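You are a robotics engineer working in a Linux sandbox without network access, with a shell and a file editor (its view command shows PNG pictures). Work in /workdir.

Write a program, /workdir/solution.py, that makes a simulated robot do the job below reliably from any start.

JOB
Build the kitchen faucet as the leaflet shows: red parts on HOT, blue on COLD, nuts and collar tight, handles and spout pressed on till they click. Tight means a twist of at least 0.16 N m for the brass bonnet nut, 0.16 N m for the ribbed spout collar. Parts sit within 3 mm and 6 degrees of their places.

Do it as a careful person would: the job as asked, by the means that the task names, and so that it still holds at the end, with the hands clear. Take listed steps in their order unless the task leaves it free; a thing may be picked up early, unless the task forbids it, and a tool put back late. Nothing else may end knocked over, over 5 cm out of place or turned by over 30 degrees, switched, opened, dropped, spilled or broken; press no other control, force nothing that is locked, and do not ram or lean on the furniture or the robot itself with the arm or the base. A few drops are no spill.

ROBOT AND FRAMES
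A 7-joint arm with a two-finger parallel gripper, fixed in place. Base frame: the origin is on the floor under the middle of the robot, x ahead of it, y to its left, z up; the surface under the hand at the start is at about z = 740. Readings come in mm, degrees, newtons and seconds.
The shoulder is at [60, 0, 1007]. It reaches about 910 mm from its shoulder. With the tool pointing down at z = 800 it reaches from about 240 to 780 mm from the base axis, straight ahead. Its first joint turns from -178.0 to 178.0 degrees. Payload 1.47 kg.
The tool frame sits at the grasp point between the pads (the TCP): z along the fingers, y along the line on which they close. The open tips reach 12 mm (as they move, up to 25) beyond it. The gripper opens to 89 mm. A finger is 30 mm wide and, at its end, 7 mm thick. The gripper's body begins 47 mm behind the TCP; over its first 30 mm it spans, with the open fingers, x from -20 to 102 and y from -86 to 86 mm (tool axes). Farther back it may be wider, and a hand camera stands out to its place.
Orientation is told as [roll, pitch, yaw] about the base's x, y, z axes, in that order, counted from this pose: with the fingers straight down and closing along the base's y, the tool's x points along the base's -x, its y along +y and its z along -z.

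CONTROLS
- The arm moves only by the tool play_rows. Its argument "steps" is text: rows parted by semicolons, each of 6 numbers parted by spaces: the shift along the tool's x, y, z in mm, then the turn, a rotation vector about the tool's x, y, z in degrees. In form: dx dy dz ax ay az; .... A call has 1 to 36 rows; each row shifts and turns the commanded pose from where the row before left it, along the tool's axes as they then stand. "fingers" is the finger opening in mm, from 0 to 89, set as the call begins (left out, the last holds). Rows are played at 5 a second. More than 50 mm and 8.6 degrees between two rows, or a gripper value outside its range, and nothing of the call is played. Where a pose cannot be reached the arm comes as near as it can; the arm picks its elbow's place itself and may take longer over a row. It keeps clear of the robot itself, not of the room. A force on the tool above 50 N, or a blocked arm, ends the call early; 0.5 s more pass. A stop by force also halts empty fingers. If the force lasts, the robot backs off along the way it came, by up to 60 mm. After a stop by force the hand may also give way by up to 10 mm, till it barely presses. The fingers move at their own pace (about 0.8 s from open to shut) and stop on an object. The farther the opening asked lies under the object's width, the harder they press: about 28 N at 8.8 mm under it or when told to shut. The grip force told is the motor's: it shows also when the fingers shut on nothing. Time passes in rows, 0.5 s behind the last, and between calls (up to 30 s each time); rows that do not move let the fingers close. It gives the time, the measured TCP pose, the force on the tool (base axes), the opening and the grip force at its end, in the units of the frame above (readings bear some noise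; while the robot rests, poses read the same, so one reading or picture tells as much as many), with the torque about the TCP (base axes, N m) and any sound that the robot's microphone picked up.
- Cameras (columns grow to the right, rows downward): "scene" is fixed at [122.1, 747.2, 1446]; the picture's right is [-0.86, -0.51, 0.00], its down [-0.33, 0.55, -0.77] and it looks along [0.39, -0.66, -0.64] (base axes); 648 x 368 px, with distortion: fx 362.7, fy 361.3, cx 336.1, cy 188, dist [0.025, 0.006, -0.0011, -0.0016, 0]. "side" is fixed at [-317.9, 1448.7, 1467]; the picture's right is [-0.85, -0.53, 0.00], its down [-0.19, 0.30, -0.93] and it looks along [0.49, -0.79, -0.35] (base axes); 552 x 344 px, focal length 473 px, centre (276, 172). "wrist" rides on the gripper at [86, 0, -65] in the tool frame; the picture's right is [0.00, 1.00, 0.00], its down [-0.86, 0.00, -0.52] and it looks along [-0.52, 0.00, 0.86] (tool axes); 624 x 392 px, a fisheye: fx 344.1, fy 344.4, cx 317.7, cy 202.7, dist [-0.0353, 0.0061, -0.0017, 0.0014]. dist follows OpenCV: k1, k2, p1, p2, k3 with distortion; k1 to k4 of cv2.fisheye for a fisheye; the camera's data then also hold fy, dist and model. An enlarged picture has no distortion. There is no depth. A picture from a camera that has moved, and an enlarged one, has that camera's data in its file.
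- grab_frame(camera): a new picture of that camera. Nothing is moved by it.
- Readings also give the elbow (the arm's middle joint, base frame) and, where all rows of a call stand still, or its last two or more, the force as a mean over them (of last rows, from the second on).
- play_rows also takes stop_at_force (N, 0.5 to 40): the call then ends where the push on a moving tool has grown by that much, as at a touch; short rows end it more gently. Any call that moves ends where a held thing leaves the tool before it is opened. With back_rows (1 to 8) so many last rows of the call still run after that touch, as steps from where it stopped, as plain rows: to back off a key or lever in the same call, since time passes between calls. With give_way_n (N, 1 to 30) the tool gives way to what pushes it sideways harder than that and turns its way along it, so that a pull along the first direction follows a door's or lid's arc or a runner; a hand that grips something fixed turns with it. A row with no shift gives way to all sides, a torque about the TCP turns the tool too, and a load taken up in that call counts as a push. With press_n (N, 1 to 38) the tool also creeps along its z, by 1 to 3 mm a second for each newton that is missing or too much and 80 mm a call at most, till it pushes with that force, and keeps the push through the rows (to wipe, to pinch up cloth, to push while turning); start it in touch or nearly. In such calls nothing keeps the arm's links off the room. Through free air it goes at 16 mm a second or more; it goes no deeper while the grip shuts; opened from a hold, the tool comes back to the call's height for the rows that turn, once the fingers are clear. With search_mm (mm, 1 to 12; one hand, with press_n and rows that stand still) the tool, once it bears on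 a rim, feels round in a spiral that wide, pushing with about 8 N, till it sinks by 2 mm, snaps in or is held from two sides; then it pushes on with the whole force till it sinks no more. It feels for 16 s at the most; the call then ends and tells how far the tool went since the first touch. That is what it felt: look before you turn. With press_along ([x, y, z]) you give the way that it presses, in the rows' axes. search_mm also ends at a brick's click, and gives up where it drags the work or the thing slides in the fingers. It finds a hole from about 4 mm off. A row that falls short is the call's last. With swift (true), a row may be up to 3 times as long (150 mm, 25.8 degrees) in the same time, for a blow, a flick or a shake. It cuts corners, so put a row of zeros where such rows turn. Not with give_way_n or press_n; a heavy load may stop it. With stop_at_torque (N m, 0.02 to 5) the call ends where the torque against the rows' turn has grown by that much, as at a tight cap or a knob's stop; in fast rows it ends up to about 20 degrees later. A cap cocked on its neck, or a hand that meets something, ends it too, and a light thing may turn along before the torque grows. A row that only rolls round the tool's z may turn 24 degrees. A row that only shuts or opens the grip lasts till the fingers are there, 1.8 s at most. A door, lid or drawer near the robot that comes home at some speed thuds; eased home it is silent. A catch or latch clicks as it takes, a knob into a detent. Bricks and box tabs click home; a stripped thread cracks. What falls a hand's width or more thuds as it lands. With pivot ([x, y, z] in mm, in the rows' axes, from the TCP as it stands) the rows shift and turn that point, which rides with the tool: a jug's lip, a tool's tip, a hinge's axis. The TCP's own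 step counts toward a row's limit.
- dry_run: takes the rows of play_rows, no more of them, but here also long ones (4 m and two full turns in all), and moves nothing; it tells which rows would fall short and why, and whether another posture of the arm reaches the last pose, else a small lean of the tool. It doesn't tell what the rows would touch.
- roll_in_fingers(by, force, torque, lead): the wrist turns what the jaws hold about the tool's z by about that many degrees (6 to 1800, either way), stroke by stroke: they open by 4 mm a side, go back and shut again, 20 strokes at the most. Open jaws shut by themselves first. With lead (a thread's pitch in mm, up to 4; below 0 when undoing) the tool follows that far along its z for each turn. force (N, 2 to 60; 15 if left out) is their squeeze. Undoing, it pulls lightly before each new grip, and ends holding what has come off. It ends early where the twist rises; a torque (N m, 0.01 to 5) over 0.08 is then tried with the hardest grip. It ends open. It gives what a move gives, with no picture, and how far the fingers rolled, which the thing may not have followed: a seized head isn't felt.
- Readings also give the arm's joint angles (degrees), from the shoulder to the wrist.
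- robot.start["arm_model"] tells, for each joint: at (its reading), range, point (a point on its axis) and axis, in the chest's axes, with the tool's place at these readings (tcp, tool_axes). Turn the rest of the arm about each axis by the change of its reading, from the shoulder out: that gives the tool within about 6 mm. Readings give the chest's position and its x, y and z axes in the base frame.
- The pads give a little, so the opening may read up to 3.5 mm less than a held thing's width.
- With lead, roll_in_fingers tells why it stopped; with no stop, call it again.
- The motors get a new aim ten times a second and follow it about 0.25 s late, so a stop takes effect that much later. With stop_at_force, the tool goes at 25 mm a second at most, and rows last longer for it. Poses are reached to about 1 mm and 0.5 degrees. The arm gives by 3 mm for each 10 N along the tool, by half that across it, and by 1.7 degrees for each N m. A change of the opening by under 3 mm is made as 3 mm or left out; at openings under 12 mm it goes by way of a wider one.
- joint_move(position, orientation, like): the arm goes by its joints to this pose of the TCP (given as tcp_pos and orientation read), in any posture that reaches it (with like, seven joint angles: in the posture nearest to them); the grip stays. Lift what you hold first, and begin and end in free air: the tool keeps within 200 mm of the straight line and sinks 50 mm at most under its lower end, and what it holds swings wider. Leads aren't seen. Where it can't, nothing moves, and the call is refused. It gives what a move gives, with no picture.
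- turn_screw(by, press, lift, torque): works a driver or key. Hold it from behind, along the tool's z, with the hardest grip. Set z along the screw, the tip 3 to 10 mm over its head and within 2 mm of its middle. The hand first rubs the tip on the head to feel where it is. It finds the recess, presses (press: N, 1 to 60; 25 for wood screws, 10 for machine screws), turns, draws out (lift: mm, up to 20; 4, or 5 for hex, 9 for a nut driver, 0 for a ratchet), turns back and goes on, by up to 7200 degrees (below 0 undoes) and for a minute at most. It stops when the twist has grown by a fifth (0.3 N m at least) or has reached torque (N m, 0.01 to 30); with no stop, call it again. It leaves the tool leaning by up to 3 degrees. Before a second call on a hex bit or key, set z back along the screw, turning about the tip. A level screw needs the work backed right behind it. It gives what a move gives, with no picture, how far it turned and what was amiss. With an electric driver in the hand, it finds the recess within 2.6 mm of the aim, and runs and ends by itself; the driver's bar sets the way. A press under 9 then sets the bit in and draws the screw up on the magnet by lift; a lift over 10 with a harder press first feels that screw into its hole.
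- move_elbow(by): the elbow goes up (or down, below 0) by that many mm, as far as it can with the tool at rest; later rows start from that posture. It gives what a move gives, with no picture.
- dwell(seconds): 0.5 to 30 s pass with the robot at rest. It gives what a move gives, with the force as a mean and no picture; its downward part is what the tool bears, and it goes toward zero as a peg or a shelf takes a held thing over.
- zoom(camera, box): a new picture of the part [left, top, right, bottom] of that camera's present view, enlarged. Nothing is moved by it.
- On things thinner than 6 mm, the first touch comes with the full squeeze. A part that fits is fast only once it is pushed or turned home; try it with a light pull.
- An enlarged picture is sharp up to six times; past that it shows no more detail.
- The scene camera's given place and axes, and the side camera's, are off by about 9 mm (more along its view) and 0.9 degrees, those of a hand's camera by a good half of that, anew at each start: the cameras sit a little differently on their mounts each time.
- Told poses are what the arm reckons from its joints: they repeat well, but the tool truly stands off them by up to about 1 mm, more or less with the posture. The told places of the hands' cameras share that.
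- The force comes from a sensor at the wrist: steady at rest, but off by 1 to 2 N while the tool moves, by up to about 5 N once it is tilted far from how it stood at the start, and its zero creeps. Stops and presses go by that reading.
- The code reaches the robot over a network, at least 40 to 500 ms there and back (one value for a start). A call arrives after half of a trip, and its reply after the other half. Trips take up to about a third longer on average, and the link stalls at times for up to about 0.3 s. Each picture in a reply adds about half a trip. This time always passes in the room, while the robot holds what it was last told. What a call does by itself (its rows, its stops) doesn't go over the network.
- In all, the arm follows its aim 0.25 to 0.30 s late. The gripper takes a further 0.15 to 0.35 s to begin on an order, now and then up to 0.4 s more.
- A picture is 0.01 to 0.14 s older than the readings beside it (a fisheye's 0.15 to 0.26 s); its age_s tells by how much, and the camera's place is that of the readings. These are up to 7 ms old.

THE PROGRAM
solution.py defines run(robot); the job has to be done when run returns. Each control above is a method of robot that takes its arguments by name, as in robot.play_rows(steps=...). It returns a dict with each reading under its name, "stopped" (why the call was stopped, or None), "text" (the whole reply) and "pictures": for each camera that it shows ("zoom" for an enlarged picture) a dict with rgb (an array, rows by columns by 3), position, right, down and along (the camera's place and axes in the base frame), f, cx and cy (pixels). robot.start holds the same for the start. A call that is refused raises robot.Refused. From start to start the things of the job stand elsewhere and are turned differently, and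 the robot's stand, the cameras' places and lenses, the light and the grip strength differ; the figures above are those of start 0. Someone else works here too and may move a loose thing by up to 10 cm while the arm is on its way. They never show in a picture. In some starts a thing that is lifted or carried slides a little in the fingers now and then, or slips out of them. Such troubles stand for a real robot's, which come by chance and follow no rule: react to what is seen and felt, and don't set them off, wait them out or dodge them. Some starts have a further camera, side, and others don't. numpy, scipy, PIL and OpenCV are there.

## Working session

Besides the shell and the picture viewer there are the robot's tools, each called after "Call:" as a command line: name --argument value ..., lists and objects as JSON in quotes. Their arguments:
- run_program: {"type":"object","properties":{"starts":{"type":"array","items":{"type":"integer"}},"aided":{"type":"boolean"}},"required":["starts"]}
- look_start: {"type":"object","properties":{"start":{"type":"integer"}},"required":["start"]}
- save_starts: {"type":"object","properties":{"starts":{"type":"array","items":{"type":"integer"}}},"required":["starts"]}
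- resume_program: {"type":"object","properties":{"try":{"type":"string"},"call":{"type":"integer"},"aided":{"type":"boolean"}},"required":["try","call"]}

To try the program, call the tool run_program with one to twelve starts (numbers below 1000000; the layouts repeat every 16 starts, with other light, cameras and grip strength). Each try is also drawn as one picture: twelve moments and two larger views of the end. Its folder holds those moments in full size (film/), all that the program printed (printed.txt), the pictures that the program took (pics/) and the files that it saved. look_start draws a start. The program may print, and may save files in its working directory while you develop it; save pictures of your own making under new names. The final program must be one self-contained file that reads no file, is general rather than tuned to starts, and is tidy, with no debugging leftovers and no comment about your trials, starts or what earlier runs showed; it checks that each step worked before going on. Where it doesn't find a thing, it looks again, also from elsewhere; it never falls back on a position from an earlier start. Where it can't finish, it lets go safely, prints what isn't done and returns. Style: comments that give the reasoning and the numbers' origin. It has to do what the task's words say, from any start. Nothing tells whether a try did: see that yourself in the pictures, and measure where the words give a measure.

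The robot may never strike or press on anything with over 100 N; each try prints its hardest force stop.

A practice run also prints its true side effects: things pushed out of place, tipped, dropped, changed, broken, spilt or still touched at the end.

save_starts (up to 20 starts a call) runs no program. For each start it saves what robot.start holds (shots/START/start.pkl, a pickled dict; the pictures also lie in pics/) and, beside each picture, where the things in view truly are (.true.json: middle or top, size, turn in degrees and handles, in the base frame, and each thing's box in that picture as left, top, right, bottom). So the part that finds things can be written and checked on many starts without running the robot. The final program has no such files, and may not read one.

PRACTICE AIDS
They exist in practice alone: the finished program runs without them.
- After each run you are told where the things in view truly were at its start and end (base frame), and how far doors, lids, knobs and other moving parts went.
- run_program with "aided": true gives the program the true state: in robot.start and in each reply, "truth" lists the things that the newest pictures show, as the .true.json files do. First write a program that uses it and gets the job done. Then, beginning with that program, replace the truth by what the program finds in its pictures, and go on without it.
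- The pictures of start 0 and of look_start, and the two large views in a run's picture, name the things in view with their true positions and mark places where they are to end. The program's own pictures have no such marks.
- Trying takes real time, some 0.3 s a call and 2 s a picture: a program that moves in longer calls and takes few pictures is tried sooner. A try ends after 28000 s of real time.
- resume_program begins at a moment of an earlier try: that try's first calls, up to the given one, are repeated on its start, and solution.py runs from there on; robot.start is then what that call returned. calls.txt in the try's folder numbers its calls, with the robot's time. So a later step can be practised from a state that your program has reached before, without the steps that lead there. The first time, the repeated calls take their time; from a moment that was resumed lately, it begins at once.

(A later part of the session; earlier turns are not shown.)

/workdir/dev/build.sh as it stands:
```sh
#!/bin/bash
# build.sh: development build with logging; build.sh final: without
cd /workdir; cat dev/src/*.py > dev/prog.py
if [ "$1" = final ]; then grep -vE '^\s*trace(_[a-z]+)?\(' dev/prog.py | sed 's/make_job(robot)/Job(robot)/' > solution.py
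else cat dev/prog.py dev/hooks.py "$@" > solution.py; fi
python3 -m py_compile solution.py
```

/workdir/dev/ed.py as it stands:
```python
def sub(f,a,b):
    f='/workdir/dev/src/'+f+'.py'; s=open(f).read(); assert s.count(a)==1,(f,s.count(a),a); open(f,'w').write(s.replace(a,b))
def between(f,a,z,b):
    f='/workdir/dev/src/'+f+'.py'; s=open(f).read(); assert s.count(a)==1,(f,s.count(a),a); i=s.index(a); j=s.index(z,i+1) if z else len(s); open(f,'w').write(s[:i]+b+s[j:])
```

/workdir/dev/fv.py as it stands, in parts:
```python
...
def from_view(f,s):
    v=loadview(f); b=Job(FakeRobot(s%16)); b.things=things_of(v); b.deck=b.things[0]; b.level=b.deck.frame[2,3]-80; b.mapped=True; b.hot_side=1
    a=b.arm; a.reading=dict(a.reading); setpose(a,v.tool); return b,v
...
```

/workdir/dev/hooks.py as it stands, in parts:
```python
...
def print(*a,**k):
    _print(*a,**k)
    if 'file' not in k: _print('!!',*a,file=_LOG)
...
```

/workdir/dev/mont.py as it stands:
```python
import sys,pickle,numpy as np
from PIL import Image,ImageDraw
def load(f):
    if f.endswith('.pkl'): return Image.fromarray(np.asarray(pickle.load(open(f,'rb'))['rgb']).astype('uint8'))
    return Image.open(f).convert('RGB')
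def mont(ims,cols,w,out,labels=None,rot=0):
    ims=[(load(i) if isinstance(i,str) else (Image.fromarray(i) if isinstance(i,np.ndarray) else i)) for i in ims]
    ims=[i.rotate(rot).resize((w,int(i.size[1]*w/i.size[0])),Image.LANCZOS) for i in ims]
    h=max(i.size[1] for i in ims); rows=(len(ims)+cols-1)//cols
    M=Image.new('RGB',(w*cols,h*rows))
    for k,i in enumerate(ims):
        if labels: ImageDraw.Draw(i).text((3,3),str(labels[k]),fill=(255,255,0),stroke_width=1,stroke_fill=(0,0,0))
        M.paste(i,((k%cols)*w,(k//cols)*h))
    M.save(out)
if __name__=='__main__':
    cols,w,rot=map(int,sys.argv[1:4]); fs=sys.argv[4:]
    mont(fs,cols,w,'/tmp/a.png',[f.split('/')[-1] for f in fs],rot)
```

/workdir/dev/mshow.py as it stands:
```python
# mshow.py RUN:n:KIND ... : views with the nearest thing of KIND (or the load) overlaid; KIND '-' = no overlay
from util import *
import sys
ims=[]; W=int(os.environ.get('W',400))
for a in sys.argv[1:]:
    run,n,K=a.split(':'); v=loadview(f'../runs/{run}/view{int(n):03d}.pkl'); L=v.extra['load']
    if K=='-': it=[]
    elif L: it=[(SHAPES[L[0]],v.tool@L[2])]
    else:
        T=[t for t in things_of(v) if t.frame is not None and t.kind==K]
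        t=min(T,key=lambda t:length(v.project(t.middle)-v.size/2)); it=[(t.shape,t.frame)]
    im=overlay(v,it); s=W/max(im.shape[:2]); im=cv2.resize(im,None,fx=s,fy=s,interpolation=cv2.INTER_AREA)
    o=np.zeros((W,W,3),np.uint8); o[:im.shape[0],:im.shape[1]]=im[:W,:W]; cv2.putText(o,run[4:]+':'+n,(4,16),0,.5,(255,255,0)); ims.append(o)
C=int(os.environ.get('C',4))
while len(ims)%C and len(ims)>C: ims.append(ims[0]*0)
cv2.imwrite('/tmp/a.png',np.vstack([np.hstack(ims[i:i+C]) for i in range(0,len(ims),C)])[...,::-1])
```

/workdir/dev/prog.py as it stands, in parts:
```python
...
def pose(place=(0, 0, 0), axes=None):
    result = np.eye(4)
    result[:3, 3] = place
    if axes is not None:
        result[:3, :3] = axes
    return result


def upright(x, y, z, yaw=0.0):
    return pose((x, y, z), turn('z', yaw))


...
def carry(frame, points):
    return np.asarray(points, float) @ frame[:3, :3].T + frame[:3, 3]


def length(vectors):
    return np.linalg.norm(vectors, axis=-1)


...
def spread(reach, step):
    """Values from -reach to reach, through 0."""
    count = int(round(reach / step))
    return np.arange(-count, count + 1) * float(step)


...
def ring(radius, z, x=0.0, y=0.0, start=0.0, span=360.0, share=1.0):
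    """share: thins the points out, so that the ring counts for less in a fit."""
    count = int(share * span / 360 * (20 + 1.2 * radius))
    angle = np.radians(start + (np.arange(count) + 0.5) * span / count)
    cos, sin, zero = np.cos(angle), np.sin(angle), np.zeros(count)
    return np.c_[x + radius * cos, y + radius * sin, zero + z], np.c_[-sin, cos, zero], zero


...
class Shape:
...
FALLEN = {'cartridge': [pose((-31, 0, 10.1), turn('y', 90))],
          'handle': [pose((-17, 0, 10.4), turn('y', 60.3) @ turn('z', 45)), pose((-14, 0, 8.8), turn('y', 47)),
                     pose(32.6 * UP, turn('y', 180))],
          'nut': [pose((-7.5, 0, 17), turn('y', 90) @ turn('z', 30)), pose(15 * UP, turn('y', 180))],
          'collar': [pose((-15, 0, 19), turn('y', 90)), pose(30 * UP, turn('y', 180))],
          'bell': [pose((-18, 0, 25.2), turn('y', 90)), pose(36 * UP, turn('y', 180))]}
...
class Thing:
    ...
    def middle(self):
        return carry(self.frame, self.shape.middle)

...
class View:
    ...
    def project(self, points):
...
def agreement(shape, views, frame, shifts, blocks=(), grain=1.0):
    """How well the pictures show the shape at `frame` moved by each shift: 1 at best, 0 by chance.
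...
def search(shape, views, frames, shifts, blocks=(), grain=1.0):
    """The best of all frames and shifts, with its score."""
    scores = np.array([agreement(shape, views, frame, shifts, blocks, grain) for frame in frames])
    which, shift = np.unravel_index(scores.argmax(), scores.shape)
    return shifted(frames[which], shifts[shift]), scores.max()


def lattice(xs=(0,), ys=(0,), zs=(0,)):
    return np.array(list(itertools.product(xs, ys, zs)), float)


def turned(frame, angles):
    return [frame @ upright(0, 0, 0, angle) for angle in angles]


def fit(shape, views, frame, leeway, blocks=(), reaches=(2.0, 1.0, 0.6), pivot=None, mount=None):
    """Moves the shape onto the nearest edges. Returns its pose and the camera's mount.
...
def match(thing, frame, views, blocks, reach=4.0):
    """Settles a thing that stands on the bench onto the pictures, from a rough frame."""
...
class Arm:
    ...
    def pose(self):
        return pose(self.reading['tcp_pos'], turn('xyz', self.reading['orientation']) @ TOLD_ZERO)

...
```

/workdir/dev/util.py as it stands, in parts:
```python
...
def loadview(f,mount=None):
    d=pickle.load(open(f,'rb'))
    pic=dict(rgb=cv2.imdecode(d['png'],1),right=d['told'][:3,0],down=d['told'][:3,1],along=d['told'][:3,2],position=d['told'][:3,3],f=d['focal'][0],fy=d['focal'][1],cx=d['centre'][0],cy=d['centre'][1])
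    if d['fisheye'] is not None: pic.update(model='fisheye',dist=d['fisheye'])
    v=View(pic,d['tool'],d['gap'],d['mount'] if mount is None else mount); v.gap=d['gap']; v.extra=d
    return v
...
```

```bash
cd /workdir/dev && W=350 python3 mshow.py 041_start82:51:nut 041_start82:51:- 041_start82:55:nut 041_start84:38:- 041_start84:37:- 041_start84:36:- 041_start84:35:- 041_start84:91:- && cat src/30_shapes.py src/45_finding.py
```

```text
# ---------------------------------------------------------------- the things
# All sizes were measured in enlarged pictures. A thing's origin is the middle of its foot.
# A curve is (points, tangents, radii): a sharp edge has radius 0; a round bar is given
# by its axis, because its outline depends on where it is seen from.

def ring(radius, z, x=0.0, y=0.0, start=0.0, span=360.0, share=1.0):
    """share: thins the points out, so that the ring counts for less in a fit."""
    count = int(share * span / 360 * (20 + 1.2 * radius))
    angle = np.radians(start + (np.arange(count) + 0.5) * span / count)
    cos, sin, zero = np.cos(angle), np.sin(angle), np.zeros(count)
    return np.c_[x + radius * cos, y + radius * sin, zero + z], np.c_[-sin, cos, zero], zero


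def line(start, end, count, radius=0.0):
    start, end = np.array(start, float), np.array(end, float)
    points = start + ((np.arange(count) + 0.5) / count)[:, None] * (end - start)
    return points, np.tile(unit(end - start), (count, 1)), np.full(count, float(radius))


def outline(corners, spacing):
    corners = np.array(corners, float)
    return [line(a, b, max(2, int(length(b - a) / spacing))) for a, b in zip(corners, np.roll(corners, -1, 0))]


def oblong(x, y, z, half_x, half_y, spacing):
    return outline([(x + i * half_x, y + j * half_y, z) for i, j in ((1, 1), (-1, 1), (-1, -1), (1, -1))], spacing)


class Shape:
    def __init__(self, curves, blocks, period=0.0, paint=None, underside=()):
        """period: the turn about z after which it looks the same; 0 for a round thing.

        paint: patches of points on its red or blue part.
        underside: more curves, which count only when it has toppled.
        """
        self.paint = paint
        self.points, self.tangents, self.radii = self.top_curves = [np.concatenate(c) for c in zip(*curves)]
        self.all_curves = [np.concatenate(c) for c in zip(*curves, *underside)]
        self.blocks, self.period = blocks, period
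        self.solids = Solids(blocks)
        self.skin = skin(blocks, 9.0 if np.ptp(self.points, axis=0).max() < 300 else 40.0)
        self.middle = (self.skin.min(0) + self.skin.max(0)) / 2
        self.height = self.skin[:, 2].max()

    def edges(self, eye, toppled):
        """Points and tangents of the edges that face an eye in the thing's own frame."""
        points, tangents, radii = self.all_curves if toppled else self.top_curves
        bar = radii > 0
        aside = unit(np.cross(tangents, points - eye)) * radii[:, None]
        points = np.vstack([points + aside, (points - aside)[bar]])
        tangents = np.vstack([tangents, tangents[bar]])
        seen = ~self.solids.hide(points, eye) & (length(np.cross(tangents, unit(points - eye))) > 0.25)
        return points[seen], tangents[seen]


DECK_HEIGHT = 80.0       # its top over the bench
VALVE_SPACING = 101.6    # middle pipe to valve pipes
VALVE_TOP, MIDDLE_TOP = 33.4, 35.5
LABEL_X = -48.0
HANDLE_HUB = 23 * UP     # where its arms meet
SPOUT_BEND, SPOUT_STEM = 55.0, 151.5    # radius of the gooseneck, and the height where it begins

# The deck is screwed to the bench. In its frame, as measured in pictures: the bench's front
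# edge and its near end, and the next workplace (a flat cover, small parts, then tall things).
BENCH_FRONT, BENCH_END = -229.0, -369.0
NEXT_WORKPLACE = [block((-95, 420, -71), (100, 33, 9)), block((110, 520, -57), (340, 80, 23)),
                  block((110, 880, 60), (340, 300, 140))]


def deck_shape():
    """Origin on the top, at the middle pipe. The labels lie toward -x."""
    curves = [ring(13.67, MIDDLE_TOP), ring(9.6, MIDDLE_TOP)]
    blocks = [block((0, 0, -10), (64, 158, 10)), drum(13.6, 0, MIDDLE_TOP), block((0, 0, -76), (12, 182, 4))]
    for y in (VALVE_SPACING, -VALVE_SPACING):
        curves += [ring(13.67, VALVE_TOP, y=y), ring(11.7, VALVE_TOP, y=y)] + oblong(LABEL_X, y, 0, 10, 22, 3)
        blocks += [drum(13.6, 0, VALVE_TOP, y=y), block((0, np.sign(y) * 147, -50), (61, 11, 30))]
    return Shape(curves, blocks, 360)


def holder_shape():
    """Origin under the spout's hole; the strip with the two empty holes runs toward -x."""
    curves = oblong(0, 0, 33.5, 30, 25, 4) + [ring(10.5, 15.5, x=-95), ring(10.5, 15.5, x=-155), ring(3.6, 15.5, x=-49.7)]
    curves += [line((-35, y, 15.5), (-185, y, 15.5), 25) for y in (-25, 25)] + [line((-185, -25, 15.5), (-185, 25, 15.5), 10)]
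    return Shape(curves, [block((0, 0, 17), (30, 25, 17)), block((-107, 0, 8), (78, 25, 8))], 360)


def leaflet_shape():
    """An A3 board that leans back toward +x on a flat foot. Origin: middle of its front edge."""
    back, top = 142.0, 265.0
    lean = turn('y', math.degrees(math.atan2(back, top)))
    face = block(np.array([back / 2, 0, top / 2]) + 5 * lean[:, 0], (5, 210, 150), axes=lean)
    foot = block((97, 0, 0), (97, 210, 4))
    return Shape(outline([(0, -210, 4), (0, 210, 4), (back, 210, top), (back, -210, top)], 8), [face, foot], 360)


def plate_shape():
    curves = [ring(14.5, 12, x=x) for x in (-VALVE_SPACING, 0, VALVE_SPACING)]
    curves += [line((-100, y, 11), (100, y, 11), 20) for y in (-27.3, 27.3)]
    curves += [ring(27.3, 11, 100, 0, -90, 180), ring(27.3, 11, -100, 0, 90, 180)]
    return Shape(curves, [block((0, 0, 5.5), (128, 28, 5.5), 28)], 180)


def cartridge_shape():
    rings = ((10.15, 4), (10.1, 6.5), (10.2, 19), (10, 26.1), (8, 26.1), (7.1, 42), (4, 42), (4, 60.8), (3, 61.9))
    bars = ((2, 26, 10.1), (27, 41, 8), (44, 60, 4))
    curves = [ring(*sizes) for sizes in rings] + [line(low * UP, high * UP, 8, radius) for low, high, radius in bars]
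    return Shape(curves, [drum(10.1, 0, 26), drum(8, 26, 42), drum(4, 42, 61.5)],
                 paint=(ring(8.1, 35)[0], ring(6, 42.1)[0]))


def nut_shape():
    corners = np.array([turn('z', 60 * k) @ (19.65, 0, 0) for k in range(6)])
    slabs = [block((0, 0, 7.5), (9.8, 17, 7.5), axes=turn('z', 60 * k)) for k in range(3)]
    return Shape([ring(8.7, 15)] + outline(corners + 15 * UP, 2.4), slabs, 60,
                 underside=[ring(13.7, 0)] + outline(corners, 2.4) + [line(c, c + 15 * UP, 6) for c in corners])


def collar_shape():
    return Shape([ring(19, 30), ring(10.5, 30)], [drum(19, 0, 30)],
                 underside=[ring(19, 0), ring(15, 0), line(2 * UP, 28 * UP, 10, 19)])


def bell_shape():
    return Shape([ring(8.7, 36), ring(16, 36), ring(22.5, 31)], [drum(25.2, 0, 24), drum(22.5, 24, 31), drum(16, 31, 36)],
                 underside=[ring(25.3, 0), ring(21.5, 0), line(UP, 23 * UP, 8, 25.5)])


def handle_shape():
    curves = [ring(9, 32.6), ring(12.1, 0), line((0, 0, 2), (0, 0, 16), 6, 12.1)]
    blocks = [drum(12, 0, 27), drum(9, 27, 32.6)]
    for k in range(4):
        way, hub = turn('z', 90 * k)[:, 0], HANDLE_HUB
        onto_arm = pose(hub, turn('z', 90 * k) @ turn('y', 90))
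        curves.append(line(hub + 13 * way, hub + 21 * way, 5, 4.4))
        for points, tangents, radii in (ring(5.9, 25, share=0.5), ring(4.4, 29, share=0.5)):        # the knob
            curves.append((carry(onto_arm, points), tangents @ onto_arm[:3, :3].T, radii))
        blocks += [rod(hub + 11 * way, hub + 29 * way, 4.4), rod(hub + 24 * way, hub + 26 * way, 5.8)]
    return Shape(curves, blocks, 90, (ring(5, 32.7)[0], ring(12.2, 9)[0]))


def spout_shape():
    """Origin at the tip of the spigot; the gooseneck bends toward +x."""
    bend = [np.array([SPOUT_BEND * (1 - math.cos(a)), 0, SPOUT_STEM + SPOUT_BEND * math.sin(a)])
            for a in np.radians(np.arange(0, 181, 15))]
    mouth = 2 * SPOUT_BEND
    curves = [ring(8.4, 0), ring(14, 37.3), ring(9.5, 47.7),        # spigot, flange, root of the stem
              line((0, 0, 55), bend[0], 14, 9.1), line((mouth, 0, 130), bend[-1], 5, 10)]
    curves += [line(a, b, 4, 9.1) for a, b in zip(bend, bend[1:])]
    blocks = [drum(8.4, 0, 37), drum(14, 36, 37.5), drum(9, 37, SPOUT_STEM), drum(9, 139, SPOUT_STEM, x=mouth),
              drum(12, 125, 139, x=mouth)] + [rod(a, b, 9) for a, b in zip(bend[::2], bend[2::2])]
    return Shape(curves, blocks, 360)


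SHAPES = {'deck': deck_shape(), 'holder': holder_shape(), 'leaflet': leaflet_shape(), 'plate': plate_shape(),
          'cartridge': cartridge_shape(), 'nut': nut_shape(), 'collar': collar_shape(), 'bell': bell_shape(),
          'handle': handle_shape(), 'spout': spout_shape()}

# How the small parts lie when they have fallen over, against an upright frame under their middle.
# On its side, the handle lies on the rim of its foot and two knobs or one.
FALLEN = {'cartridge': [pose((-31, 0, 10.1), turn('y', 90))],
          'handle': [pose((-17, 0, 10.4), turn('y', 60.3) @ turn('z', 45)), pose((-14, 0, 8.8), turn('y', 47)),
                     pose(32.6 * UP, turn('y', 180))],
          'nut': [pose((-7.5, 0, 17), turn('y', 90) @ turn('z', 30)), pose(15 * UP, turn('y', 180))],
          'collar': [pose((-15, 0, 19), turn('y', 90)), pose(30 * UP, turn('y', 180))],
          'bell': [pose((-18, 0, 25.2), turn('y', 90)), pose(36 * UP, turn('y', 180))]}
STANDING, LYING, UPSIDE_DOWN = range(3)


def rest_of(frame):
    return int(np.digitize(lean_of(frame), (30, 150)))


class Thing:
    def __init__(self, kind, frame=None, colour=None):
        self.kind, self.frame, self.colour = kind, frame, colour
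        self.shape = SHAPES[kind]
        self.last_seen = None       # a point, while the thing is being looked for
        self.post = None            # y of the pipe that it belongs on
        self.mounted = False        # it is on that pipe, though perhaps not home yet

    def __str__(self):
        return f'{self.colour} {self.kind}' if self.colour else self.kind

    @property
    def middle(self):
        return carry(self.frame, self.shape.middle)

    @property
    def fallen(self):
        return rest_of(self.frame) != STANDING

    @property
    def blocks(self):
        return [] if self.frame is None else placed(self.frame, self.shape.blocks)



class Chart(Plan):
    """Several pictures laid over each other on one level grid.

    Redrawn for the height of an edge, all pictures show that edge at the same place,
    while things of other heights blur out. So matching there tells the kinds apart.
    """

    def __init__(self, frame, half_x, half_y, views, blocks):
        super().__init__(frame, spread(half_x, 1.5), spread(half_y, 1.5))
        self.views, self.blocks, self.layers = views, blocks, {}

    def layer(self, height):
        """The mean edge field, redness, blueness and contrast at that height."""
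        if height not in self.layers:
            total, weights = 0.0, 0.15
            for view in self.views:
                steep = unit(view.eye - self.points[::6, ::6])[..., 2] ** 3
                weight = (self.seen(view, height, self.blocks) * cv2.resize(steep, self.points.shape[1::-1]))[..., None]
                image = self.draw(view, height)
                colours = [np.clip(tint, 0, 0.6) for tint in tints(image).values()]
                levels = np.log(image.astype(np.float32) + 6)
                contrast = np.minimum(length(cv2.GaussianBlur(levels, (0, 0), 1) - cv2.GaussianBlur(levels, (0, 0), 3)), 0.2)
                total, weights = total + weight * np.dstack([edge_field(image), *colours, contrast]), weights + weight
            self.layers[height] = (total / weights).astype(np.float32)
        return self.layers[height]

    def by_edges(self, shape, most, yaws=None):
        """Rough frames where the shape's sharp, level edges show."""
        level = (shape.radii == 0) & (np.abs(shape.tangents[:, 2]) < 0.01) & (shape.points[:, 2] < 100)
        reach = length(shape.points[level, :2]).max()
        skip = 2 if reach > 50 else 1       # long edges are found on a coarser grid, for speed
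        step, half = self.step * skip, int(reach / self.step / skip) + 2
        if yaws is None:
            yaws = np.arange(0, shape.period or 1, min(20, math.degrees(1.5 * step / reach)))
        scores = [0.0] * len(yaws)
        for height in np.unique(shape.points[level, 2]):
            chosen = level & (shape.points[:, 2] == height)
            field = cv2.GaussianBlur(self.layer(height)[..., :2], (0, 0), 0.5 * skip)[::skip, ::skip]
            for index, yaw in enumerate(yaws):
                column, row = np.round((shape.points[chosen] @ turn('z', yaw).T)[:, :2] / step + half).astype(int).T
                kernel = np.zeros((2 * half + 1, 2 * half + 1, 2), np.float32)
                np.add.at(kernel, (row, column), doubled(shape.tangents[chosen] @ turn('z', yaw + 90).T) / level.sum())
                scores[index] += sum(cv2.filter2D(field[..., c], -1, kernel[..., c], borderType=cv2.BORDER_CONSTANT) for c in (0, 1))
        best = np.argmax(scores, 0)
        return [pose(self.points[::skip, ::skip][spot], self.frame[:3, :3] @ turn('z', yaws[best[spot]]))
                for spot in peaks(np.max(scores, 0), 20 / step, 0.06, most)]

    def by_colour(self, colour, height, most):
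        """Rough frames under patches of that colour, about 20 mm wide."""
        tint = self.layer(height)[..., 2 if colour == 'red' else 3]
        patch = cv2.GaussianBlur(tint, (0, 0), 3.5) - cv2.GaussianBlur(tint, (0, 0), 10)
        return [pose(self.points[spot], self.frame[:3, :3]) for spot in peaks(patch, 10, 0.03, most)]

    def by_contrast(self):
        """Rough frames under whatever stands out from the wood: a part reads about 0.12, a seam 0.03."""
        contrast = cv2.GaussianBlur(self.layer(12)[..., 4], (0, 0), 8)
        return [pose(self.points[spot], self.frame[:3, :3]) for spot in peaks(contrast, 12, 0.06, 60)]


def paint_share(thing, frame, views, blocks):
    """How much of its best painted patch shows the thing's colour.

    The paint is glossy: a patch may mirror the bench, or a lamp. Such glare is left out.
    """
    shares = [0.0]
    for patch in thing.shape.paint:
        points, pixels = carry(frame, patch), np.zeros((0, 3))
        for view in views:
            seen = view.sees(points, list(blocks) + placed(frame, thing.shape.blocks))
            if seen.any():
                pixels = np.vstack([pixels, view.sample(view.smooth, view.project(points[seen])[None])[0]])
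        if len(pixels) > 3:
            coloured, glare = tints(pixels)[thing.colour] > 0.2, pixels.min(1) > 200
            shares.append(coloured.sum() / (coloured | ~glare).sum() if glare.mean() < 0.8 else 1.0)
    return max(shares)


# Least agreement for a match: midway between right and wrong matches on this kit.
# Thin chrome bars show their edges badly, but the painted parts must show their colour too.
LEAST_AGREEMENT = {'plate': 0.42, 'nut': 0.46, 'collar': 0.5, 'bell': 0.44, 'handle': 0.2, 'cartridge': 0.2,
                   'holder': 0.25, 'leaflet': 0.25, 'spout': 0.25}
TOPPLED_AGREEMENT = 0.35        # chrome on its side mirrors the bench


def merit(thing, frame, views, blocks):
    """Above 1 if the pictures show the thing at that pose."""
    if thing.colour and paint_share(thing, frame, views, blocks) < 0.3:
        return 0.0
    least = LEAST_AGREEMENT[thing.kind] if rest_of(frame) == STANDING else min(LEAST_AGREEMENT[thing.kind], TOPPLED_AGREEMENT)
    return agreement(thing.shape, views, frame, lattice(), blocks)[0] / least


def match(thing, frame, views, blocks, reach=4.0):
    """Settles a thing that stands on the bench onto the pictures, from a rough frame."""
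    shape = thing.shape
    yaws = (0,) if not shape.period else spread(shape.period // 20 * 10, 10) if shape.period <= 90 else spread(1, 1)
    grain = 1.0 if reach <= 20 else reach / 6
    frame, _ = search(shape, views, turned(frame, yaws), lattice(spread(reach, grain), spread(reach, grain)), blocks, grain)
    leeway = (5, 5, 0, 0, 0, 10 if shape.period else 0)
    return fit(shape, views, frame, leeway, blocks, (1.5 * grain, 1.0, 0.7))[0]


def match_fallen(thing, place, views, blocks, reach, yaws):
    """Settles a thing that has fallen over onto the pictures, from a rough place on the bench.

    Returns a pose for each of its rests, and on its side for each quarter of the yaws.
    """
    shape, found = thing.shape, []
    for rest in FALLEN[thing.kind]:
        tried = yaws if rest_of(rest) == LYING else range(0, int(shape.period) or 1, 6)
        leeway = (5, 5, 0, 0, 0, 10 if len(tried) > 1 else 0)
        for first in range(0, len(tried), 15):
            frames = [frame @ rest for frame in turned(place, tried[first:first + 15])]
            frame, _ = search(shape, views, frames, lattice(spread(reach, 1), spread(reach, 1)), blocks)
            found.append(fit(shape, views, frame, leeway, blocks, (2, 1, 0.6), pose(carry(frame, shape.middle)))[0])
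    return found


def match_held(thing, frame, view, blocks):
    """Settles a thing in the fingers onto a picture, from where it was last.

    Between flat pads it can only slide along them and swivel about the line on which they close.
    A handle, which is held by its round knobs, can also roll.
    """
    shape, pads = thing.shape, view.tool @ pose((0, 0, tip_reach(view.gap) - 10))
    slides = lattice(spread(6, 1), (0,), np.arange(-6, 20, 1.0)) @ pads[:3, :3].T

    def swung(axis, angles):
        frames = [pads @ pose(axes=turn(axis, angle)) @ inverse(pads) @ frame for angle in angles]
        return search(shape, [view], frames, slides, blocks)[0]

    # A pose far from the last one has to fit clearly better.
    starts = [(frame, 1.15, 0), (swung('y', spread(75 if thing.kind == 'spout' else 30, 3)), 1.0, 0)]
    if thing.kind == 'handle':
        starts.append((swung('x', spread(21, 3)), 0.9, 5))
    found = []
    for start, bonus, roll in starts:
        if shape.period in (60, 90):        # gripped askew, it may have turned toward its flats or knobs
            start = search(shape, [view], turned(start, spread(12, 2)), lattice(), blocks)[0]
        settled = fit(shape, [view], start, (2, 0.3 + roll / 3, 2, roll, 2, roll), blocks, (1.5, 0.8, 0.5), pads)[0]
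        found.append((bonus * agreement(shape, [view], settled, lattice(), blocks, 0.4)[0], settled))
    trace_found(view, found)
    return max(found, key=lambda item: item[0])[1]


def match_spout(frame, views, blocks):
    """Settles the spout, which stands in a hole and may have swivelled, onto the pictures.

    The hand sees it along the plane of its bend, so its lean in that plane is kept.
    """
    shape = SHAPES['spout']
    frame, _ = search(shape, views, turned(frame, spread(18, 1.5)), lattice(spread(2, 1), spread(2, 1)), blocks)
    return fit(shape, views, frame, (0.7, 0.7, 0, 0.7, 0, 3), blocks, (1.5, 1.0, 0.6))[0]
```

View /tmp/a.png

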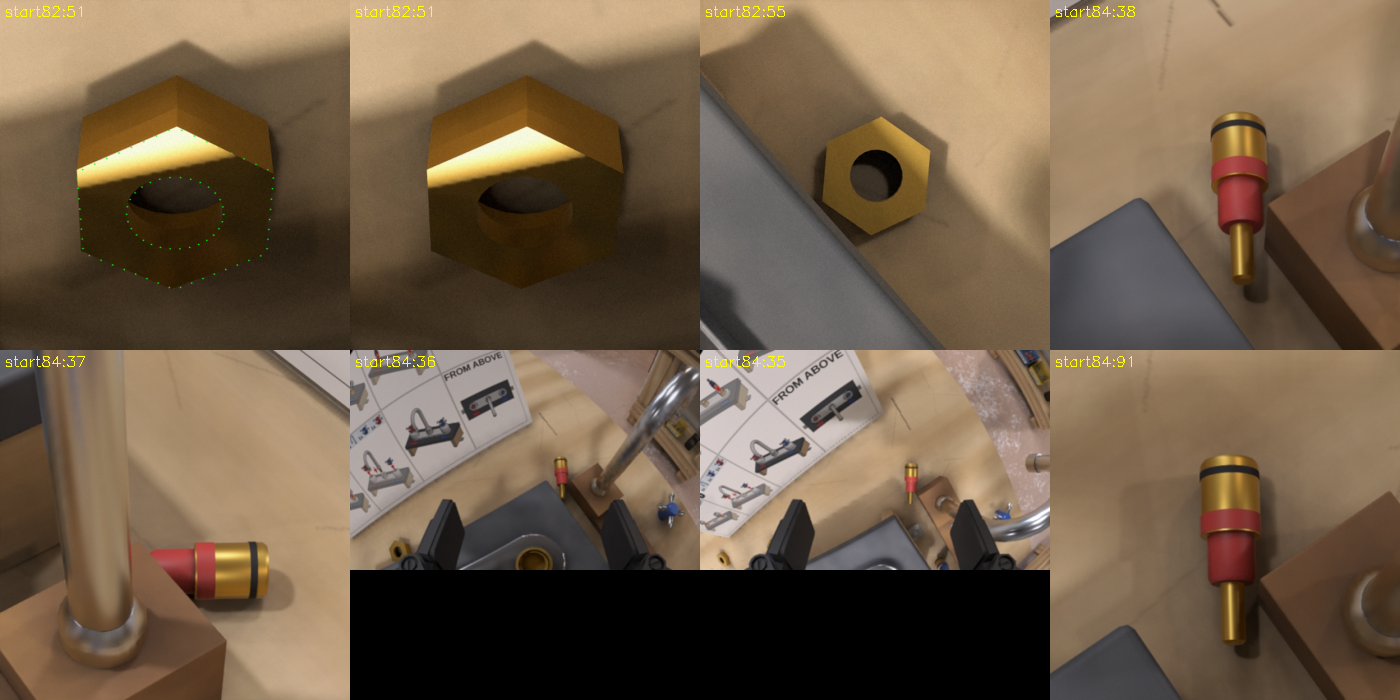

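```bash
cd /workdir/dev && cat src/40_vision.py && cat y.py && cat util.py
```

```text
# ---------------------------------------------------------------- pictures

class View:
    """A wrist picture with its camera, and the tool's pose and opening at that time."""

    def __init__(self, picture, tool, gap, mount, lens_shift=0.0):
        self.rgb = np.ascontiguousarray(picture['rgb'], np.uint8)
        self.size = np.array(self.rgb.shape[1::-1])
        left, _, right = np.linalg.svd(np.c_[picture['right'], picture['down'], picture['along']])
        # The camera's told place has an error of its own, so it is reckoned from the tool's.
        self.told = pose(carry(tool, CAMERA_PLACE), left @ right)
        self.focal = np.array([picture['f'], picture.get('fy', picture['f'])])
        self.fisheye = picture['dist'] if picture.get('model') == 'fisheye' else None
        self.centre = np.array([picture['cx'], picture['cy']]) + (0 if self.fisheye is None else lens_shift)
        self.tool, self.gap, self.fingers = tool, gap, placed(tool, finger_blocks(gap))
        self.smooth = cv2.GaussianBlur(self.rgb.astype(np.float32), (0, 0), 0.8)
        self.fields = {}
        self.set_mount(mount)

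    def set_mount(self, mount):
        """mount: how the camera truly stands off its told pose (shift, rotation vector)."""
        self.camera = self.told @ nudge(mount)
        self.eye = self.camera[:3, 3]

    def project(self, points):
        local = (points - self.eye) @ self.camera[:3, :3]
        if self.fisheye is None:
            return local[..., :2] / np.maximum(local[..., 2:], 1) * self.focal + self.centre
        off = np.hypot(local[..., 0], local[..., 1]) + 1e-9
        angle = np.arctan2(off, local[..., 2])
        bent = angle * np.polyval(np.r_[self.fisheye[::-1], 1], angle ** 2)
        return local[..., :2] * (bent / off)[..., None] * self.focal + self.centre

    def inside(self, pixels):
        return ((pixels > 3) & (pixels < self.size - 4)).all(-1)

    def scale_at(self, point):
        """Pixels per mm."""
        return self.focal[0] / length(point - self.eye)

    def sample(self, image, pixels):
        pixels = pixels.astype(np.float32)
        return cv2.remap(image, pixels[..., 0], pixels[..., 1], cv2.INTER_LINEAR, borderMode=cv2.BORDER_REPLICATE)

    def sees(self, points, blocks=()):
        seen = self.inside(self.project(points))
        if seen.any():
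            seen[seen] = ~Solids(self.fingers + list(blocks)).hide(points[seen], self.eye)
        return seen

    def edges(self, shape, frame, blocks=()):
        """The shape's edges that this picture shows, in the shape's own frame."""
        points, tangents = shape.edges(carry(inverse(frame), self.eye), rest_of(frame) != STANDING)
        seen = self.sees(carry(frame, points), blocks)
        return points[seen], tangents[seen]

    def normals(self, points, tangents):
        pixels = self.project(points)
        along = unit(self.project(points + 0.5 * tangents) - pixels)
        return pixels, np.stack([-along[..., 1], along[..., 0]], -1)

    def field(self, shrink):
        if shrink not in self.fields:
            self.fields[shrink] = edge_field(cv2.resize(self.rgb, None, fx=1 / shrink, fy=1 / shrink,
                                                        interpolation=cv2.INTER_AREA))
        return self.fields[shrink]

    def nearest_edges(self, points, tangents, reach):
        """For each model point the best edge within `reach` pixels: place, normal and weight."""
        pixels, normals = self.normals(points, tangents)
        steps = spread(reach + 1, 0.5)
        profile = self.sample(self.smooth, pixels[:, None] + steps[:, None] * normals[:, None])
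        slope = length(profile[:, 2:] - profile[:, :-2])
        before, here, after, steps = slope[:, :-2], slope[:, 1:-1], slope[:, 2:], steps[2:-2]
        merit = ((here >= before) & (here > after)) * np.sqrt(here) * np.exp(-(steps / reach) ** 2)
        best = np.arange(len(points)), merit.argmax(1)
        before, here, after = before[best], here[best], after[best]
        offset = steps[best[1]] + np.clip(0.25 * (before - after) / np.minimum(before - 2 * here + after, -1e-6), -0.3, 0.3)
        return pixels + offset[:, None] * normals, normals, (merit[best] > 0) * here / (here + 10)


def edge_field(image):
    """Edge direction at each pixel as (cos 2a, sin 2a), fading to 0 where there is no edge.

    Chrome is lighter or darker than the bench as the light falls, so the sign of an
    edge is ignored. A step of about 3 grey levels a pixel counts half.
    """
    image = cv2.GaussianBlur(image.astype(np.float32), (0, 0), 0.7)
    dx, dy = cv2.Sobel(image, -1, 1, 0, scale=1 / 8), cv2.Sobel(image, -1, 0, 1, scale=1 / 8)
    xx, yy, xy = (dx * dx).sum(2), (dy * dy).sum(2), (dx * dy).sum(2)
    # Dividing by the energy round about keeps the flanks of a strong edge from counting as edge.
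    total = np.maximum(xx + yy, cv2.GaussianBlur(xx + yy, (0, 0), 1.5)) + 3 * 3.0 ** 2
    return np.dstack([(xx - yy) / total, 2 * xy / total])


def doubled(normals):
    return np.stack([normals[..., 0] ** 2 - normals[..., 1] ** 2, 2 * normals[..., 0] * normals[..., 1]], -1)


def agreement(shape, views, frame, shifts, blocks=(), grain=1.0):
    """How well the pictures show the shape at `frame` moved by each shift: 1 at best, 0 by chance.

    grain (mm) is the error that may be left. A shape that is mostly hidden scores low.
    """
    total, count = np.zeros(len(shifts)), 0
    for view in views:
        points, tangents = view.edges(shape, frame, blocks)
        if not len(points):
            continue
        points = carry(frame, points)
        wanted = doubled(view.normals(points, tangents @ frame[:3, :3].T)[1])
        shrink = max(1, round(grain * view.scale_at(points.mean(0)) / 1.2))
        pixels = view.project(points + shifts[:, None])
        found = view.sample(view.field(shrink), (pixels + 0.5) / shrink - 0.5)
        total += ((found * wanted).sum(2) * view.inside(pixels)).sum(1)
        count += len(points)
    return total / max(count, 0.5 * len(shape.points))


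def search(shape, views, frames, shifts, blocks=(), grain=1.0):
    """The best of all frames and shifts, with its score."""
    scores = np.array([agreement(shape, views, frame, shifts, blocks, grain) for frame in frames])
    which, shift = np.unravel_index(scores.argmax(), scores.shape)
    return shifted(frames[which], shifts[shift]), scores.max()


def lattice(xs=(0,), ys=(0,), zs=(0,)):
    return np.array(list(itertools.product(xs, ys, zs)), float)


def turned(frame, angles):
    return [frame @ upright(0, 0, 0, angle) for angle in angles]


def fit(shape, views, frame, leeway, blocks=(), reaches=(2.0, 1.0, 0.6), pivot=None, mount=None):
    """Moves the shape onto the nearest edges. Returns its pose and the camera's mount.

    leeway: how far it may well move along and about the axes of `pivot` (its own frame if
    left out); 0 holds it. reaches: how far an edge is looked for in each round, in mm.
    If a mount is given, it is fitted too.
    """
    pivot = frame if pivot is None else pivot
    start = inverse(pivot) @ frame
    first = np.r_[np.zeros(6), np.zeros(6) if mount is None else mount]
    leeway = np.r_[leeway, np.zeros(6) if mount is None else MOUNT_LEEWAY]
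    free = leeway > 0

    def unpack(values):
        state = first.copy()
        state[free] = values
        if mount is not None:
            for view in views:
                view.set_mount(state[6:])
        return pivot @ nudge(state[:6]) @ start, state[6:]

    def misses(values, matches):
        now = unpack(values)[0]
        return np.concatenate([values / leeway[free]] + [
            2 * weight * ((view.project(carry(now, points)) - pixels) * normals).sum(1)
            for view, points, pixels, normals, weight in matches])

    values = first[free]
    for reach in reaches:
        now, matches = unpack(values)[0], []
        for view in views:
            points, tangents = view.edges(shape, now, blocks)
            if len(points):
                pixels = max(1.5, reach * view.scale_at(carry(now, points.mean(0))))
                matches.append((view, points) + view.nearest_edges(carry(now, points), tangents @ now[:3, :3].T, pixels))
        values = least_squares(misses, values, args=(matches,), loss='cauchy', f_scale=1.5, max_nfev=25).x
    return unpack(values)


MOUNT_LEEWAY = (5, 5, 8, 0.6, 0.6, 0.6)     # what the task tells of the hand camera's error


def tints(rgb):
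    """How red and how blue each pixel is: about 1 on the painted parts, 0 or less on wood, brass and grey."""
    red, green, blue = np.moveaxis(np.log(rgb.astype(np.float32) + 6), -1, 0)
    return {'red': np.minimum(red - 2 * green + blue, 1.5 * (red - green)),
            'blue': np.minimum(blue - red, 2.5 * (blue - green))}


class Plan:
    """A level grid over the bench, onto which pictures are redrawn as if from straight above."""

    def __init__(self, frame, xs, ys):
        self.step = xs[1] - xs[0]
        self.frame = frame
        self.points = carry(frame, np.stack(np.meshgrid(xs, ys, [0.0]), -1)[:, :, 0]).astype(np.float32)

    def draw(self, view, height):
        return view.sample(view.rgb, view.project(self.points + height * UP))

    def seen(self, view, height, blocks=()):
        coarse = self.points[::6, ::6] + height * UP
        seen = view.sees(coarse.reshape(-1, 3), blocks).reshape(coarse.shape[:2]).astype(np.float32)
        return cv2.resize(seen, self.points.shape[1::-1])


def peaks(score, spacing, floor, most):
    """Rows and columns of the highest local maxima, `spacing` cells apart or more."""
    size = 2 * int(spacing) + 1
    rows, columns = np.nonzero((score == cv2.dilate(score, np.ones((size, size), np.uint8))) & (score > floor))
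    order = np.argsort(-score[rows, columns])[:most]
    return list(zip(rows[order], columns[order]))


def spot_deck(view):
    """The deck's rough pose from its red and blue labels, and the side (+1, -1 in y) that is HOT."""
    below = upright(view.eye[0], view.eye[1], NOMINAL_BENCH + DECK_HEIGHT)
    plan = Plan(below, spread(520, 2), spread(520, 2))
    tint, seen = tints(plan.draw(view, 0)), plan.seen(view, 0)
    spots = {}
    for colour, image in tint.items():
        image = np.clip(image, 0, 0.6) * seen
        patch = cv2.GaussianBlur(image, (0, 0), 4) - cv2.GaussianBlur(image, (0, 0), 14)
        spots[colour] = [plan.points[spot].astype(float) for spot in peaks(patch, 10, 0.08, 12)]
    found = [(0.0, None, 0)]
    for red, blue in itertools.product(spots['red'], spots['blue']):
        if abs(length(red - blue) - 2 * VALVE_SPACING) < 20:
            for side in (1, -1):
                frame = upright(*(red + blue) / 2, bearing(side * (red - blue)) - 90) @ pose((-LABEL_X, 0, 0))
                frame, score = search(SHAPES['deck'], [view], turned(frame, spread(3, 1.5)),
                                      lattice(spread(8, 1.5), spread(8, 1.5), spread(16, 4)), grain=2)
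                found.append((score, frame, side))
    return max(found, key=lambda item: item[0])

from fv import *
prog.trace=lambda *a:print(*a,end=' ')
def test(run,ns,kind,colour=None,c=None):
    s=int(run.split('start')[1]); b,v=from_view(f'../runs/{run}/view{ns[-1]:03d}.pkl',s); Vs=[loadview(f'../runs/{run}/view{k:03d}.pkl') for k in ns]
    T=[x for x in b.things if x.kind==kind and x.colour==colour and (x.frame is None or x.fallen)]; t=T[0] if T else Thing(kind,colour=colour); t.frame=None
    if c is None:
        p=v.camera[:3,:3]@np.r_[(v.size/2-v.centre)/v.focal,1]; c=v.eye+p*(b.level+15-v.eye[2])/p[2]
    print(run,ns,kind,end=' '); g,m=b.match_loose(t,upright(c[0],c[1],b.level),Vs,16,True); print('merit',round(m,2),'agree',round(agreement(t.shape,Vs,g,lattice(),b.blocks())[0],2),'lean',round(lean_of(g)),round(bearing(g[:3,2])),carry(g,t.shape.middle)[:2])
for a in (('039_start6',(63,64),'nut'),('039_start6',(66,),'nut'),('039_start6',(73,),'nut'),('039_start13',(138,139),'bell'),('039_start13',(148,149),'bell'),('039_start13',(166,167),'bell'),('039_start13',(140,141),'bell'),('039_start13',(154,155),'bell'),('039_start13',(156,157),'bell'),
  ('039_start1',(102,103),'handle','blue'),('039_start1',(106,107),'handle','blue'),('039_start1',(85,86),'collar'),('038_start1',(42,43),'bell'),('038_start6',(40,41),'bell'),('038_start1',(58,59),'collar'),('038_start2',(51,52),'collar'),('038_start5',(48,49),'collar'),('038_start6',(56,57),'collar'),('038_start6',(69,70),'collar'),('038_start5',(64,65),'nut'),('037_start75',(92,),'bell'),('037_start75',(93,),'bell'),('039_start13',(121,122),'collar')): test(*a)
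import sys,pickle,json,glob,os,numpy as np,cv2,time
sys.path.insert(0,'/workdir/dev')
from prog import *
from mont import mont
np.set_printoptions(precision=2,suppress=True,linewidth=200)
def loadview(f,mount=None):
    d=pickle.load(open(f,'rb'))
    pic=dict(rgb=cv2.imdecode(d['png'],1),right=d['told'][:3,0],down=d['told'][:3,1],along=d['told'][:3,2],position=d['told'][:3,3],f=d['focal'][0],fy=d['focal'][1],cx=d['centre'][0],cy=d['centre'][1])
    if d['fisheye'] is not None: pic.update(model='fisheye',dist=d['fisheye'])
    v=View(pic,d['tool'],d['gap'],d['mount'] if mount is None else mount); v.gap=d['gap']; v.extra=d
    return v
def overlay(v,items,scale=1,blocks=()):
    im=cv2.resize(v.rgb,None,fx=scale,fy=scale,interpolation=cv2.INTER_CUBIC).copy()
    for shape,frame in items:
        p,t=v.edges(shape,frame,blocks)
        if len(p):
            for q in v.project(carry(frame,p)):
                cv2.circle(im,(int(((q[0]+.5)*scale-.5)*8),int(((q[1]+.5)*scale-.5)*8)),6,(0,255,0),-1,cv2.LINE_AA,3)
    return im
def truth(start):
    out={}
    for f in glob.glob(f'/workdir/shots/{start%16}/pics/*.true.json'):
        d=json.load(open(f))
        for t in (d if isinstance(d,list) else d['things']): out.setdefault(t['name'],t)
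    return out
TRUTH={int(k):v for k,v in json.load(open('/workdir/dev/truth.json')).items()}
def survey(s):
    d=f'/workdir/runs/0{10+s//8}_start{s}'
    st=pickle.load(open(d+'/state.pkl','rb'))
    return Thing('deck',st['deck']),[loadview(d+f'/view{n:03d}.pkl') for n in st['views']],[loadview(d+f'/view{n:03d}.pkl',st['mount']) for n in range(st['views'][0]-8,st['views'][0])]
def true_of(s,kind,colour=None):
    return [t for t in TRUTH[s%16] if kind in t[0] and not (kind=='spout' and 'collar' in t[0]) and (colour is None or colour in t[0])]
def miss(s,kind,frame,colour=None):
    c=carry(frame,SHAPES[kind].middle)
    return min([np.hypot(c[0]-t[1],c[1]-t[2]) for t in true_of(s,kind,colour)] or [999])
def ortho(views,frame,xs,ys,h,blocks=(),tick=20):
    p=Plan(frame,xs,ys); tot=0;w=1e-3
    for v in views:
        ww=p.seen(v,h,blocks)[...,None]*(unit(v.eye-p.points)[...,2:]**4); tot=tot+ww*p.draw(v,h); w=w+ww
    im=np.clip(tot/w,0,255).astype('uint8').copy()
    for a in range(int(np.ceil(xs[0]/tick)*tick),int(xs[-1]),tick):
        c=int(round((a-xs[0])/p.step)); im[::6,c]=(0,255,255); cv2.putText(im,str(a),(c+2,10),0,.35,(255,255,255))
    for a in range(int(np.ceil(ys[0]/tick)*tick),int(ys[-1]),tick):
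        c=int(round((a-ys[0])/p.step)); im[c,::6]=(0,255,255); cv2.putText(im,str(a),(2,c-2),0,.35,(255,255,255))
    return im
def param_fit(make,p0,views,frame,blocks=(),reaches=(3,2,1.2,.8),prior=5.):
    """make(p)->list of curves; fits p."""
    p=np.array(p0,float); p0=p.copy()
    def pts(p,eye):
        P,T,R=(np.concatenate(c) for c in zip(*make(p)))
        a=unit(np.cross(T,P-eye))*R[:,None]; b=R>0
        return np.vstack([P+a,(P-a)[b]]),np.vstack([T,T[b]])
    frames=frame if isinstance(frame,list) else [frame]*len(views)
    bl=blocks if (len(blocks) and isinstance(blocks[0],list)) else [blocks]*len(views)
    for r in reaches:
        M=[]
        for v,f,b in zip(views,frames,bl):
            e=carry(inverse(f),v.eye); P,T=pts(p,e); ok=v.sees(carry(f,P),b)
            if ok.sum()>3: M.append((v,f,e,ok)+v.nearest_edges(carry(f,P[ok]),T[ok]@f[:3,:3].T,max(1.5,r*v.scale_at(carry(f,P.mean(0))))))
        fun=lambda q:np.concatenate([(q-p0)/prior]+[2*w*((v.project(carry(f,pts(q,e)[0][ok]))-px)*n).sum(1) for v,f,e,ok,px,n,w in M])
        p=least_squares(fun,p,loss='cauchy',f_scale=1.5).x
    return p
def ringN(radius,z,x=0.,y=0.,n=32):
    a=(np.arange(n)+.5)*2*np.pi/n; c,s,o=np.cos(a),np.sin(a),np.zeros(n)
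    return np.c_[x+radius*c,y+radius*s,o+z],np.c_[-s,c,o],o
def outlineN(c,n=10):
    c=np.array(c,float); return [line(a,b,n) for a,b in zip(c,np.roll(c,-1,0))]
class FakeRobot:
    def __init__(s,n): s.start=pickle.load(open(f'/workdir/shots/{n}/start.pkl','rb'))
KITL=[('plate',None),('cartridge','red'),('cartridge','blue'),('nut',None),('nut',None),('collar',None),('bell',None),('bell',None),('handle','red'),('handle','blue')]
def bench(s,cls=None):
    b=(cls or Hand)(FakeRobot(s)); m=pickle.load(open(f'/workdir/dev/map{s}.pkl','rb'))
    b.things=[Thing(k,f,c) for k,c,f in m]; b.deck=b.things[0]; b.level=b.deck.frame[2,3]-80; b.mapped=True; b.hot_side=1
    for t in b.things:
        if t.frame is None:
            u=true_of(s,t.kind,t.colour)[0]; t.frame=upright(u[1]+1,u[2]+1,b.level)
    return b
import prog; prog.trace=lambda *a:None
for _n in ('trace','trace_push','trace_hold','trace_posture'): setattr(prog,_n,lambda *a:None)
prog.trace_found=lambda v,f:setattr(v,'found',f)
def loadck(path):
    class U(pickle.Unpickler):
        def persistent_load(s,p): return SHAPES[p[1]] if p[0]=='shape' else getattr(prog,p[1])
    return U(open(path,'rb')).load()[0]
def things_of(v): 
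    out=[]
    for k,c,f,m in v.extra['things']:
        t=Thing(k,f,c); t.mounted=m; out.append(t)
    return out
```

```bash
cd /workdir && python3 - <<'E'
import sys; sys.path.insert(0,'dev')
from ed import *
sub('30_shapes','''        underside: more curves, which count only when it has toppled.
        """
        self.paint = paint
''','''        underside: more curves, which count only when it has toppled; the first is the rim of its wide bore.
        """
        self.paint = paint
        self.mouth = Shape(underside[:1], blocks) if underside else None
''')
sub('30_shapes','underside=[ring(19, 0), ring(15, 0), ','underside=[ring(15, 0), ring(19, 0), ')
sub('30_shapes','underside=[ring(25.3, 0), ring(21.5, 0), ','underside=[ring(21.5, 0), ring(25.3, 0), ')
E
dev/build.sh; cd dev; cat > x.py <<'E'
from fv import *
import re
def ev(b,t,Vs,place,reach):
    blocks=b.blocks([t]); st=match(t,place,Vs,blocks,reach); sh=t.shape
    rest=FALLEN[t.kind][-1]; fr=[f@rest for f in turned(place,range(0,int(sh.period) or 1,6))]
    f,_=search(sh,Vs,fr,lattice(spread(reach,1),spread(reach,1)),blocks); f=fit(sh,Vs,f,(5,5,0,0,0,10 if len(fr)>1 else 0),blocks,(2,1,.6),pose(carry(f,sh.middle)))[0]
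    A=lambda s,f:agreement(s,Vs,f,lattice(),blocks,.5)[0]
    return np.array([A(sh,st),A(sh,f),A(sh.mouth,f)])
print('fallen cases')
for run,ns,kind in (('039_start6',(63,64),'nut'),('039_start6',(66,),'nut'),('039_start6',(73,),'nut'),('039_start13',(138,139),'bell'),('039_start13',(148,149),'bell'),('039_start13',(166,167),'bell'),('039_start13',(140,141),'bell'),('039_start13',(154,155),'bell'),('039_start13',(156,157),'bell'),
  ('039_start1',(85,86),'collar'),('038_start1',(42,43),'bell'),('038_start6',(40,41),'bell'),('038_start1',(58,59),'collar'),('038_start2',(51,52),'collar'),('038_start5',(48,49),'collar'),('038_start6',(56,57),'collar'),('038_start6',(69,70),'collar'),('038_start5',(64,65),'nut'),('037_start75',(92,),'bell'),('037_start75',(93,),'bell'),('039_start13',(121,122),'collar')):
    s=int(run.split('start')[1]); b,v=from_view(f'../runs/{run}/view{ns[-1]:03d}.pkl',s); Vs=[loadview(f'../runs/{run}/view{k:03d}.pkl') for k in ns]
    T=[x for x in b.things if x.kind==kind and (x.frame is None or x.fallen)]; t=T[0] if T else Thing(kind); t.frame=None
    p=v.camera[:3,:3]@np.r_[(v.size/2-v.centre)/v.focal,1]; c=v.eye+p*(b.level+15-v.eye[2])/p[2]
    print(run,ns,kind,ev(b,t,Vs,upright(c[0],c[1],b.level),16))
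R=collections.defaultdict(list)
for run in sorted(glob.glob('../runs/041_start*'))+sorted(glob.glob('../runs/037_start*'))[:5]:
    s=int(run.split('start')[1])
    for kind,n in re.findall(r'^close (nut|collar|bell) (\d+)',open(run+'/log.txt').read(),re.M):
        b,v=from_view(f'{run}/view{int(n):03d}.pkl',s)
        T=[t for t in b.things if t.kind==kind and t.frame is not None]; t=min(T,key=lambda t:length(v.project(t.middle)-v.size/2))
        R[kind].append(np.r_[ev(b,t,[v],upright(*t.middle[:2],b.level),5),s,int(n)])
for k,r in R.items():
    r=np.array(r); print(k,len(r),'standing pct',np.percentile(r[:,0],[0,5,50]),'ratio',np.percentile(r[:,1]/r[:,0],[50,95,100]),'mouth',np.percentile(r[:,2],[50,95,100])); print(r[np.argsort(-r[:,2])[:3]])
E
timeout 550 python3 x.py
```

```text
fallen cases
039_start6 (63, 64) nut [0.57 0.74 0.78]
039_start6 (66,) nut [0.66 0.85 0.82]
039_start6 (73,) nut [0.45 0.74 0.66]
039_start13 (138, 139) bell [0.18 0.29 0.28]
039_start13 (148, 149) bell [0.18 0.28 0.28]
039_start13 (166, 167) bell [0.18 0.27 0.28]
039_start13 (140, 141) bell [0.1  0.11 0.11]
039_start13 (154, 155) bell [0.1  0.15 0.2 ]
039_start13 (156, 157) bell [0.02 0.05 0.  ]
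039_start1 (85, 86) collar [0.18 0.13 0.12]
038_start1 (42, 43) bell [0.21 0.23 0.1 ]
038_start6 (40, 41) bell [0.13 0.24 0.22]
038_start1 (58, 59) collar [0.13 0.21 0.11]
038_start2 (51, 52) collar [0.19 0.23 0.17]
038_start5 (48, 49) collar [0.14 0.18 0.12]
038_start6 (56, 57) collar [0.16 0.16 0.06]
038_start6 (69, 70) collar [0.51 0.68 0.82]
038_start5 (64, 65) nut [0.16 0.11 0.04]
037_start75 (92,) bell [0.44 0.81 0.73]
037_start75 (93,) bell [0.26 0.82 0.75]
039_start13 (121, 122) collar [0.61 0.36 0.  ]
nut 72 standing pct [0.06 0.58 0.83] ratio [0.62 0.83 0.94] mouth [-0.    0.15  0.17]
[[ 0.66  0.52  0.17 66.   54.  ]
 [ 0.8   0.56  0.15 69.   48.  ]
 [ 0.71  0.54  0.15 66.   53.  ]]
collar 35 standing pct [0.06 0.56 0.84] ratio [0.52 0.7  1.12] mouth [0.01 0.06 0.2 ]
[[ 0.98  0.54  0.2  74.   70.  ]
 [ 0.81  0.46  0.07 81.   58.  ]
 [ 0.88  0.43  0.06 69.   62.  ]]
bell 60 standing pct [0.71 0.75 0.83] ratio [0.43 0.48 0.57] mouth [0.71 0.89 0.92]
[[ 0.87  0.41  0.92 80.   72.  ]
 [ 0.85  0.45  0.91 93.   70.  ]
 [ 0.83  0.39  0.9  66.   75.  ]]
```

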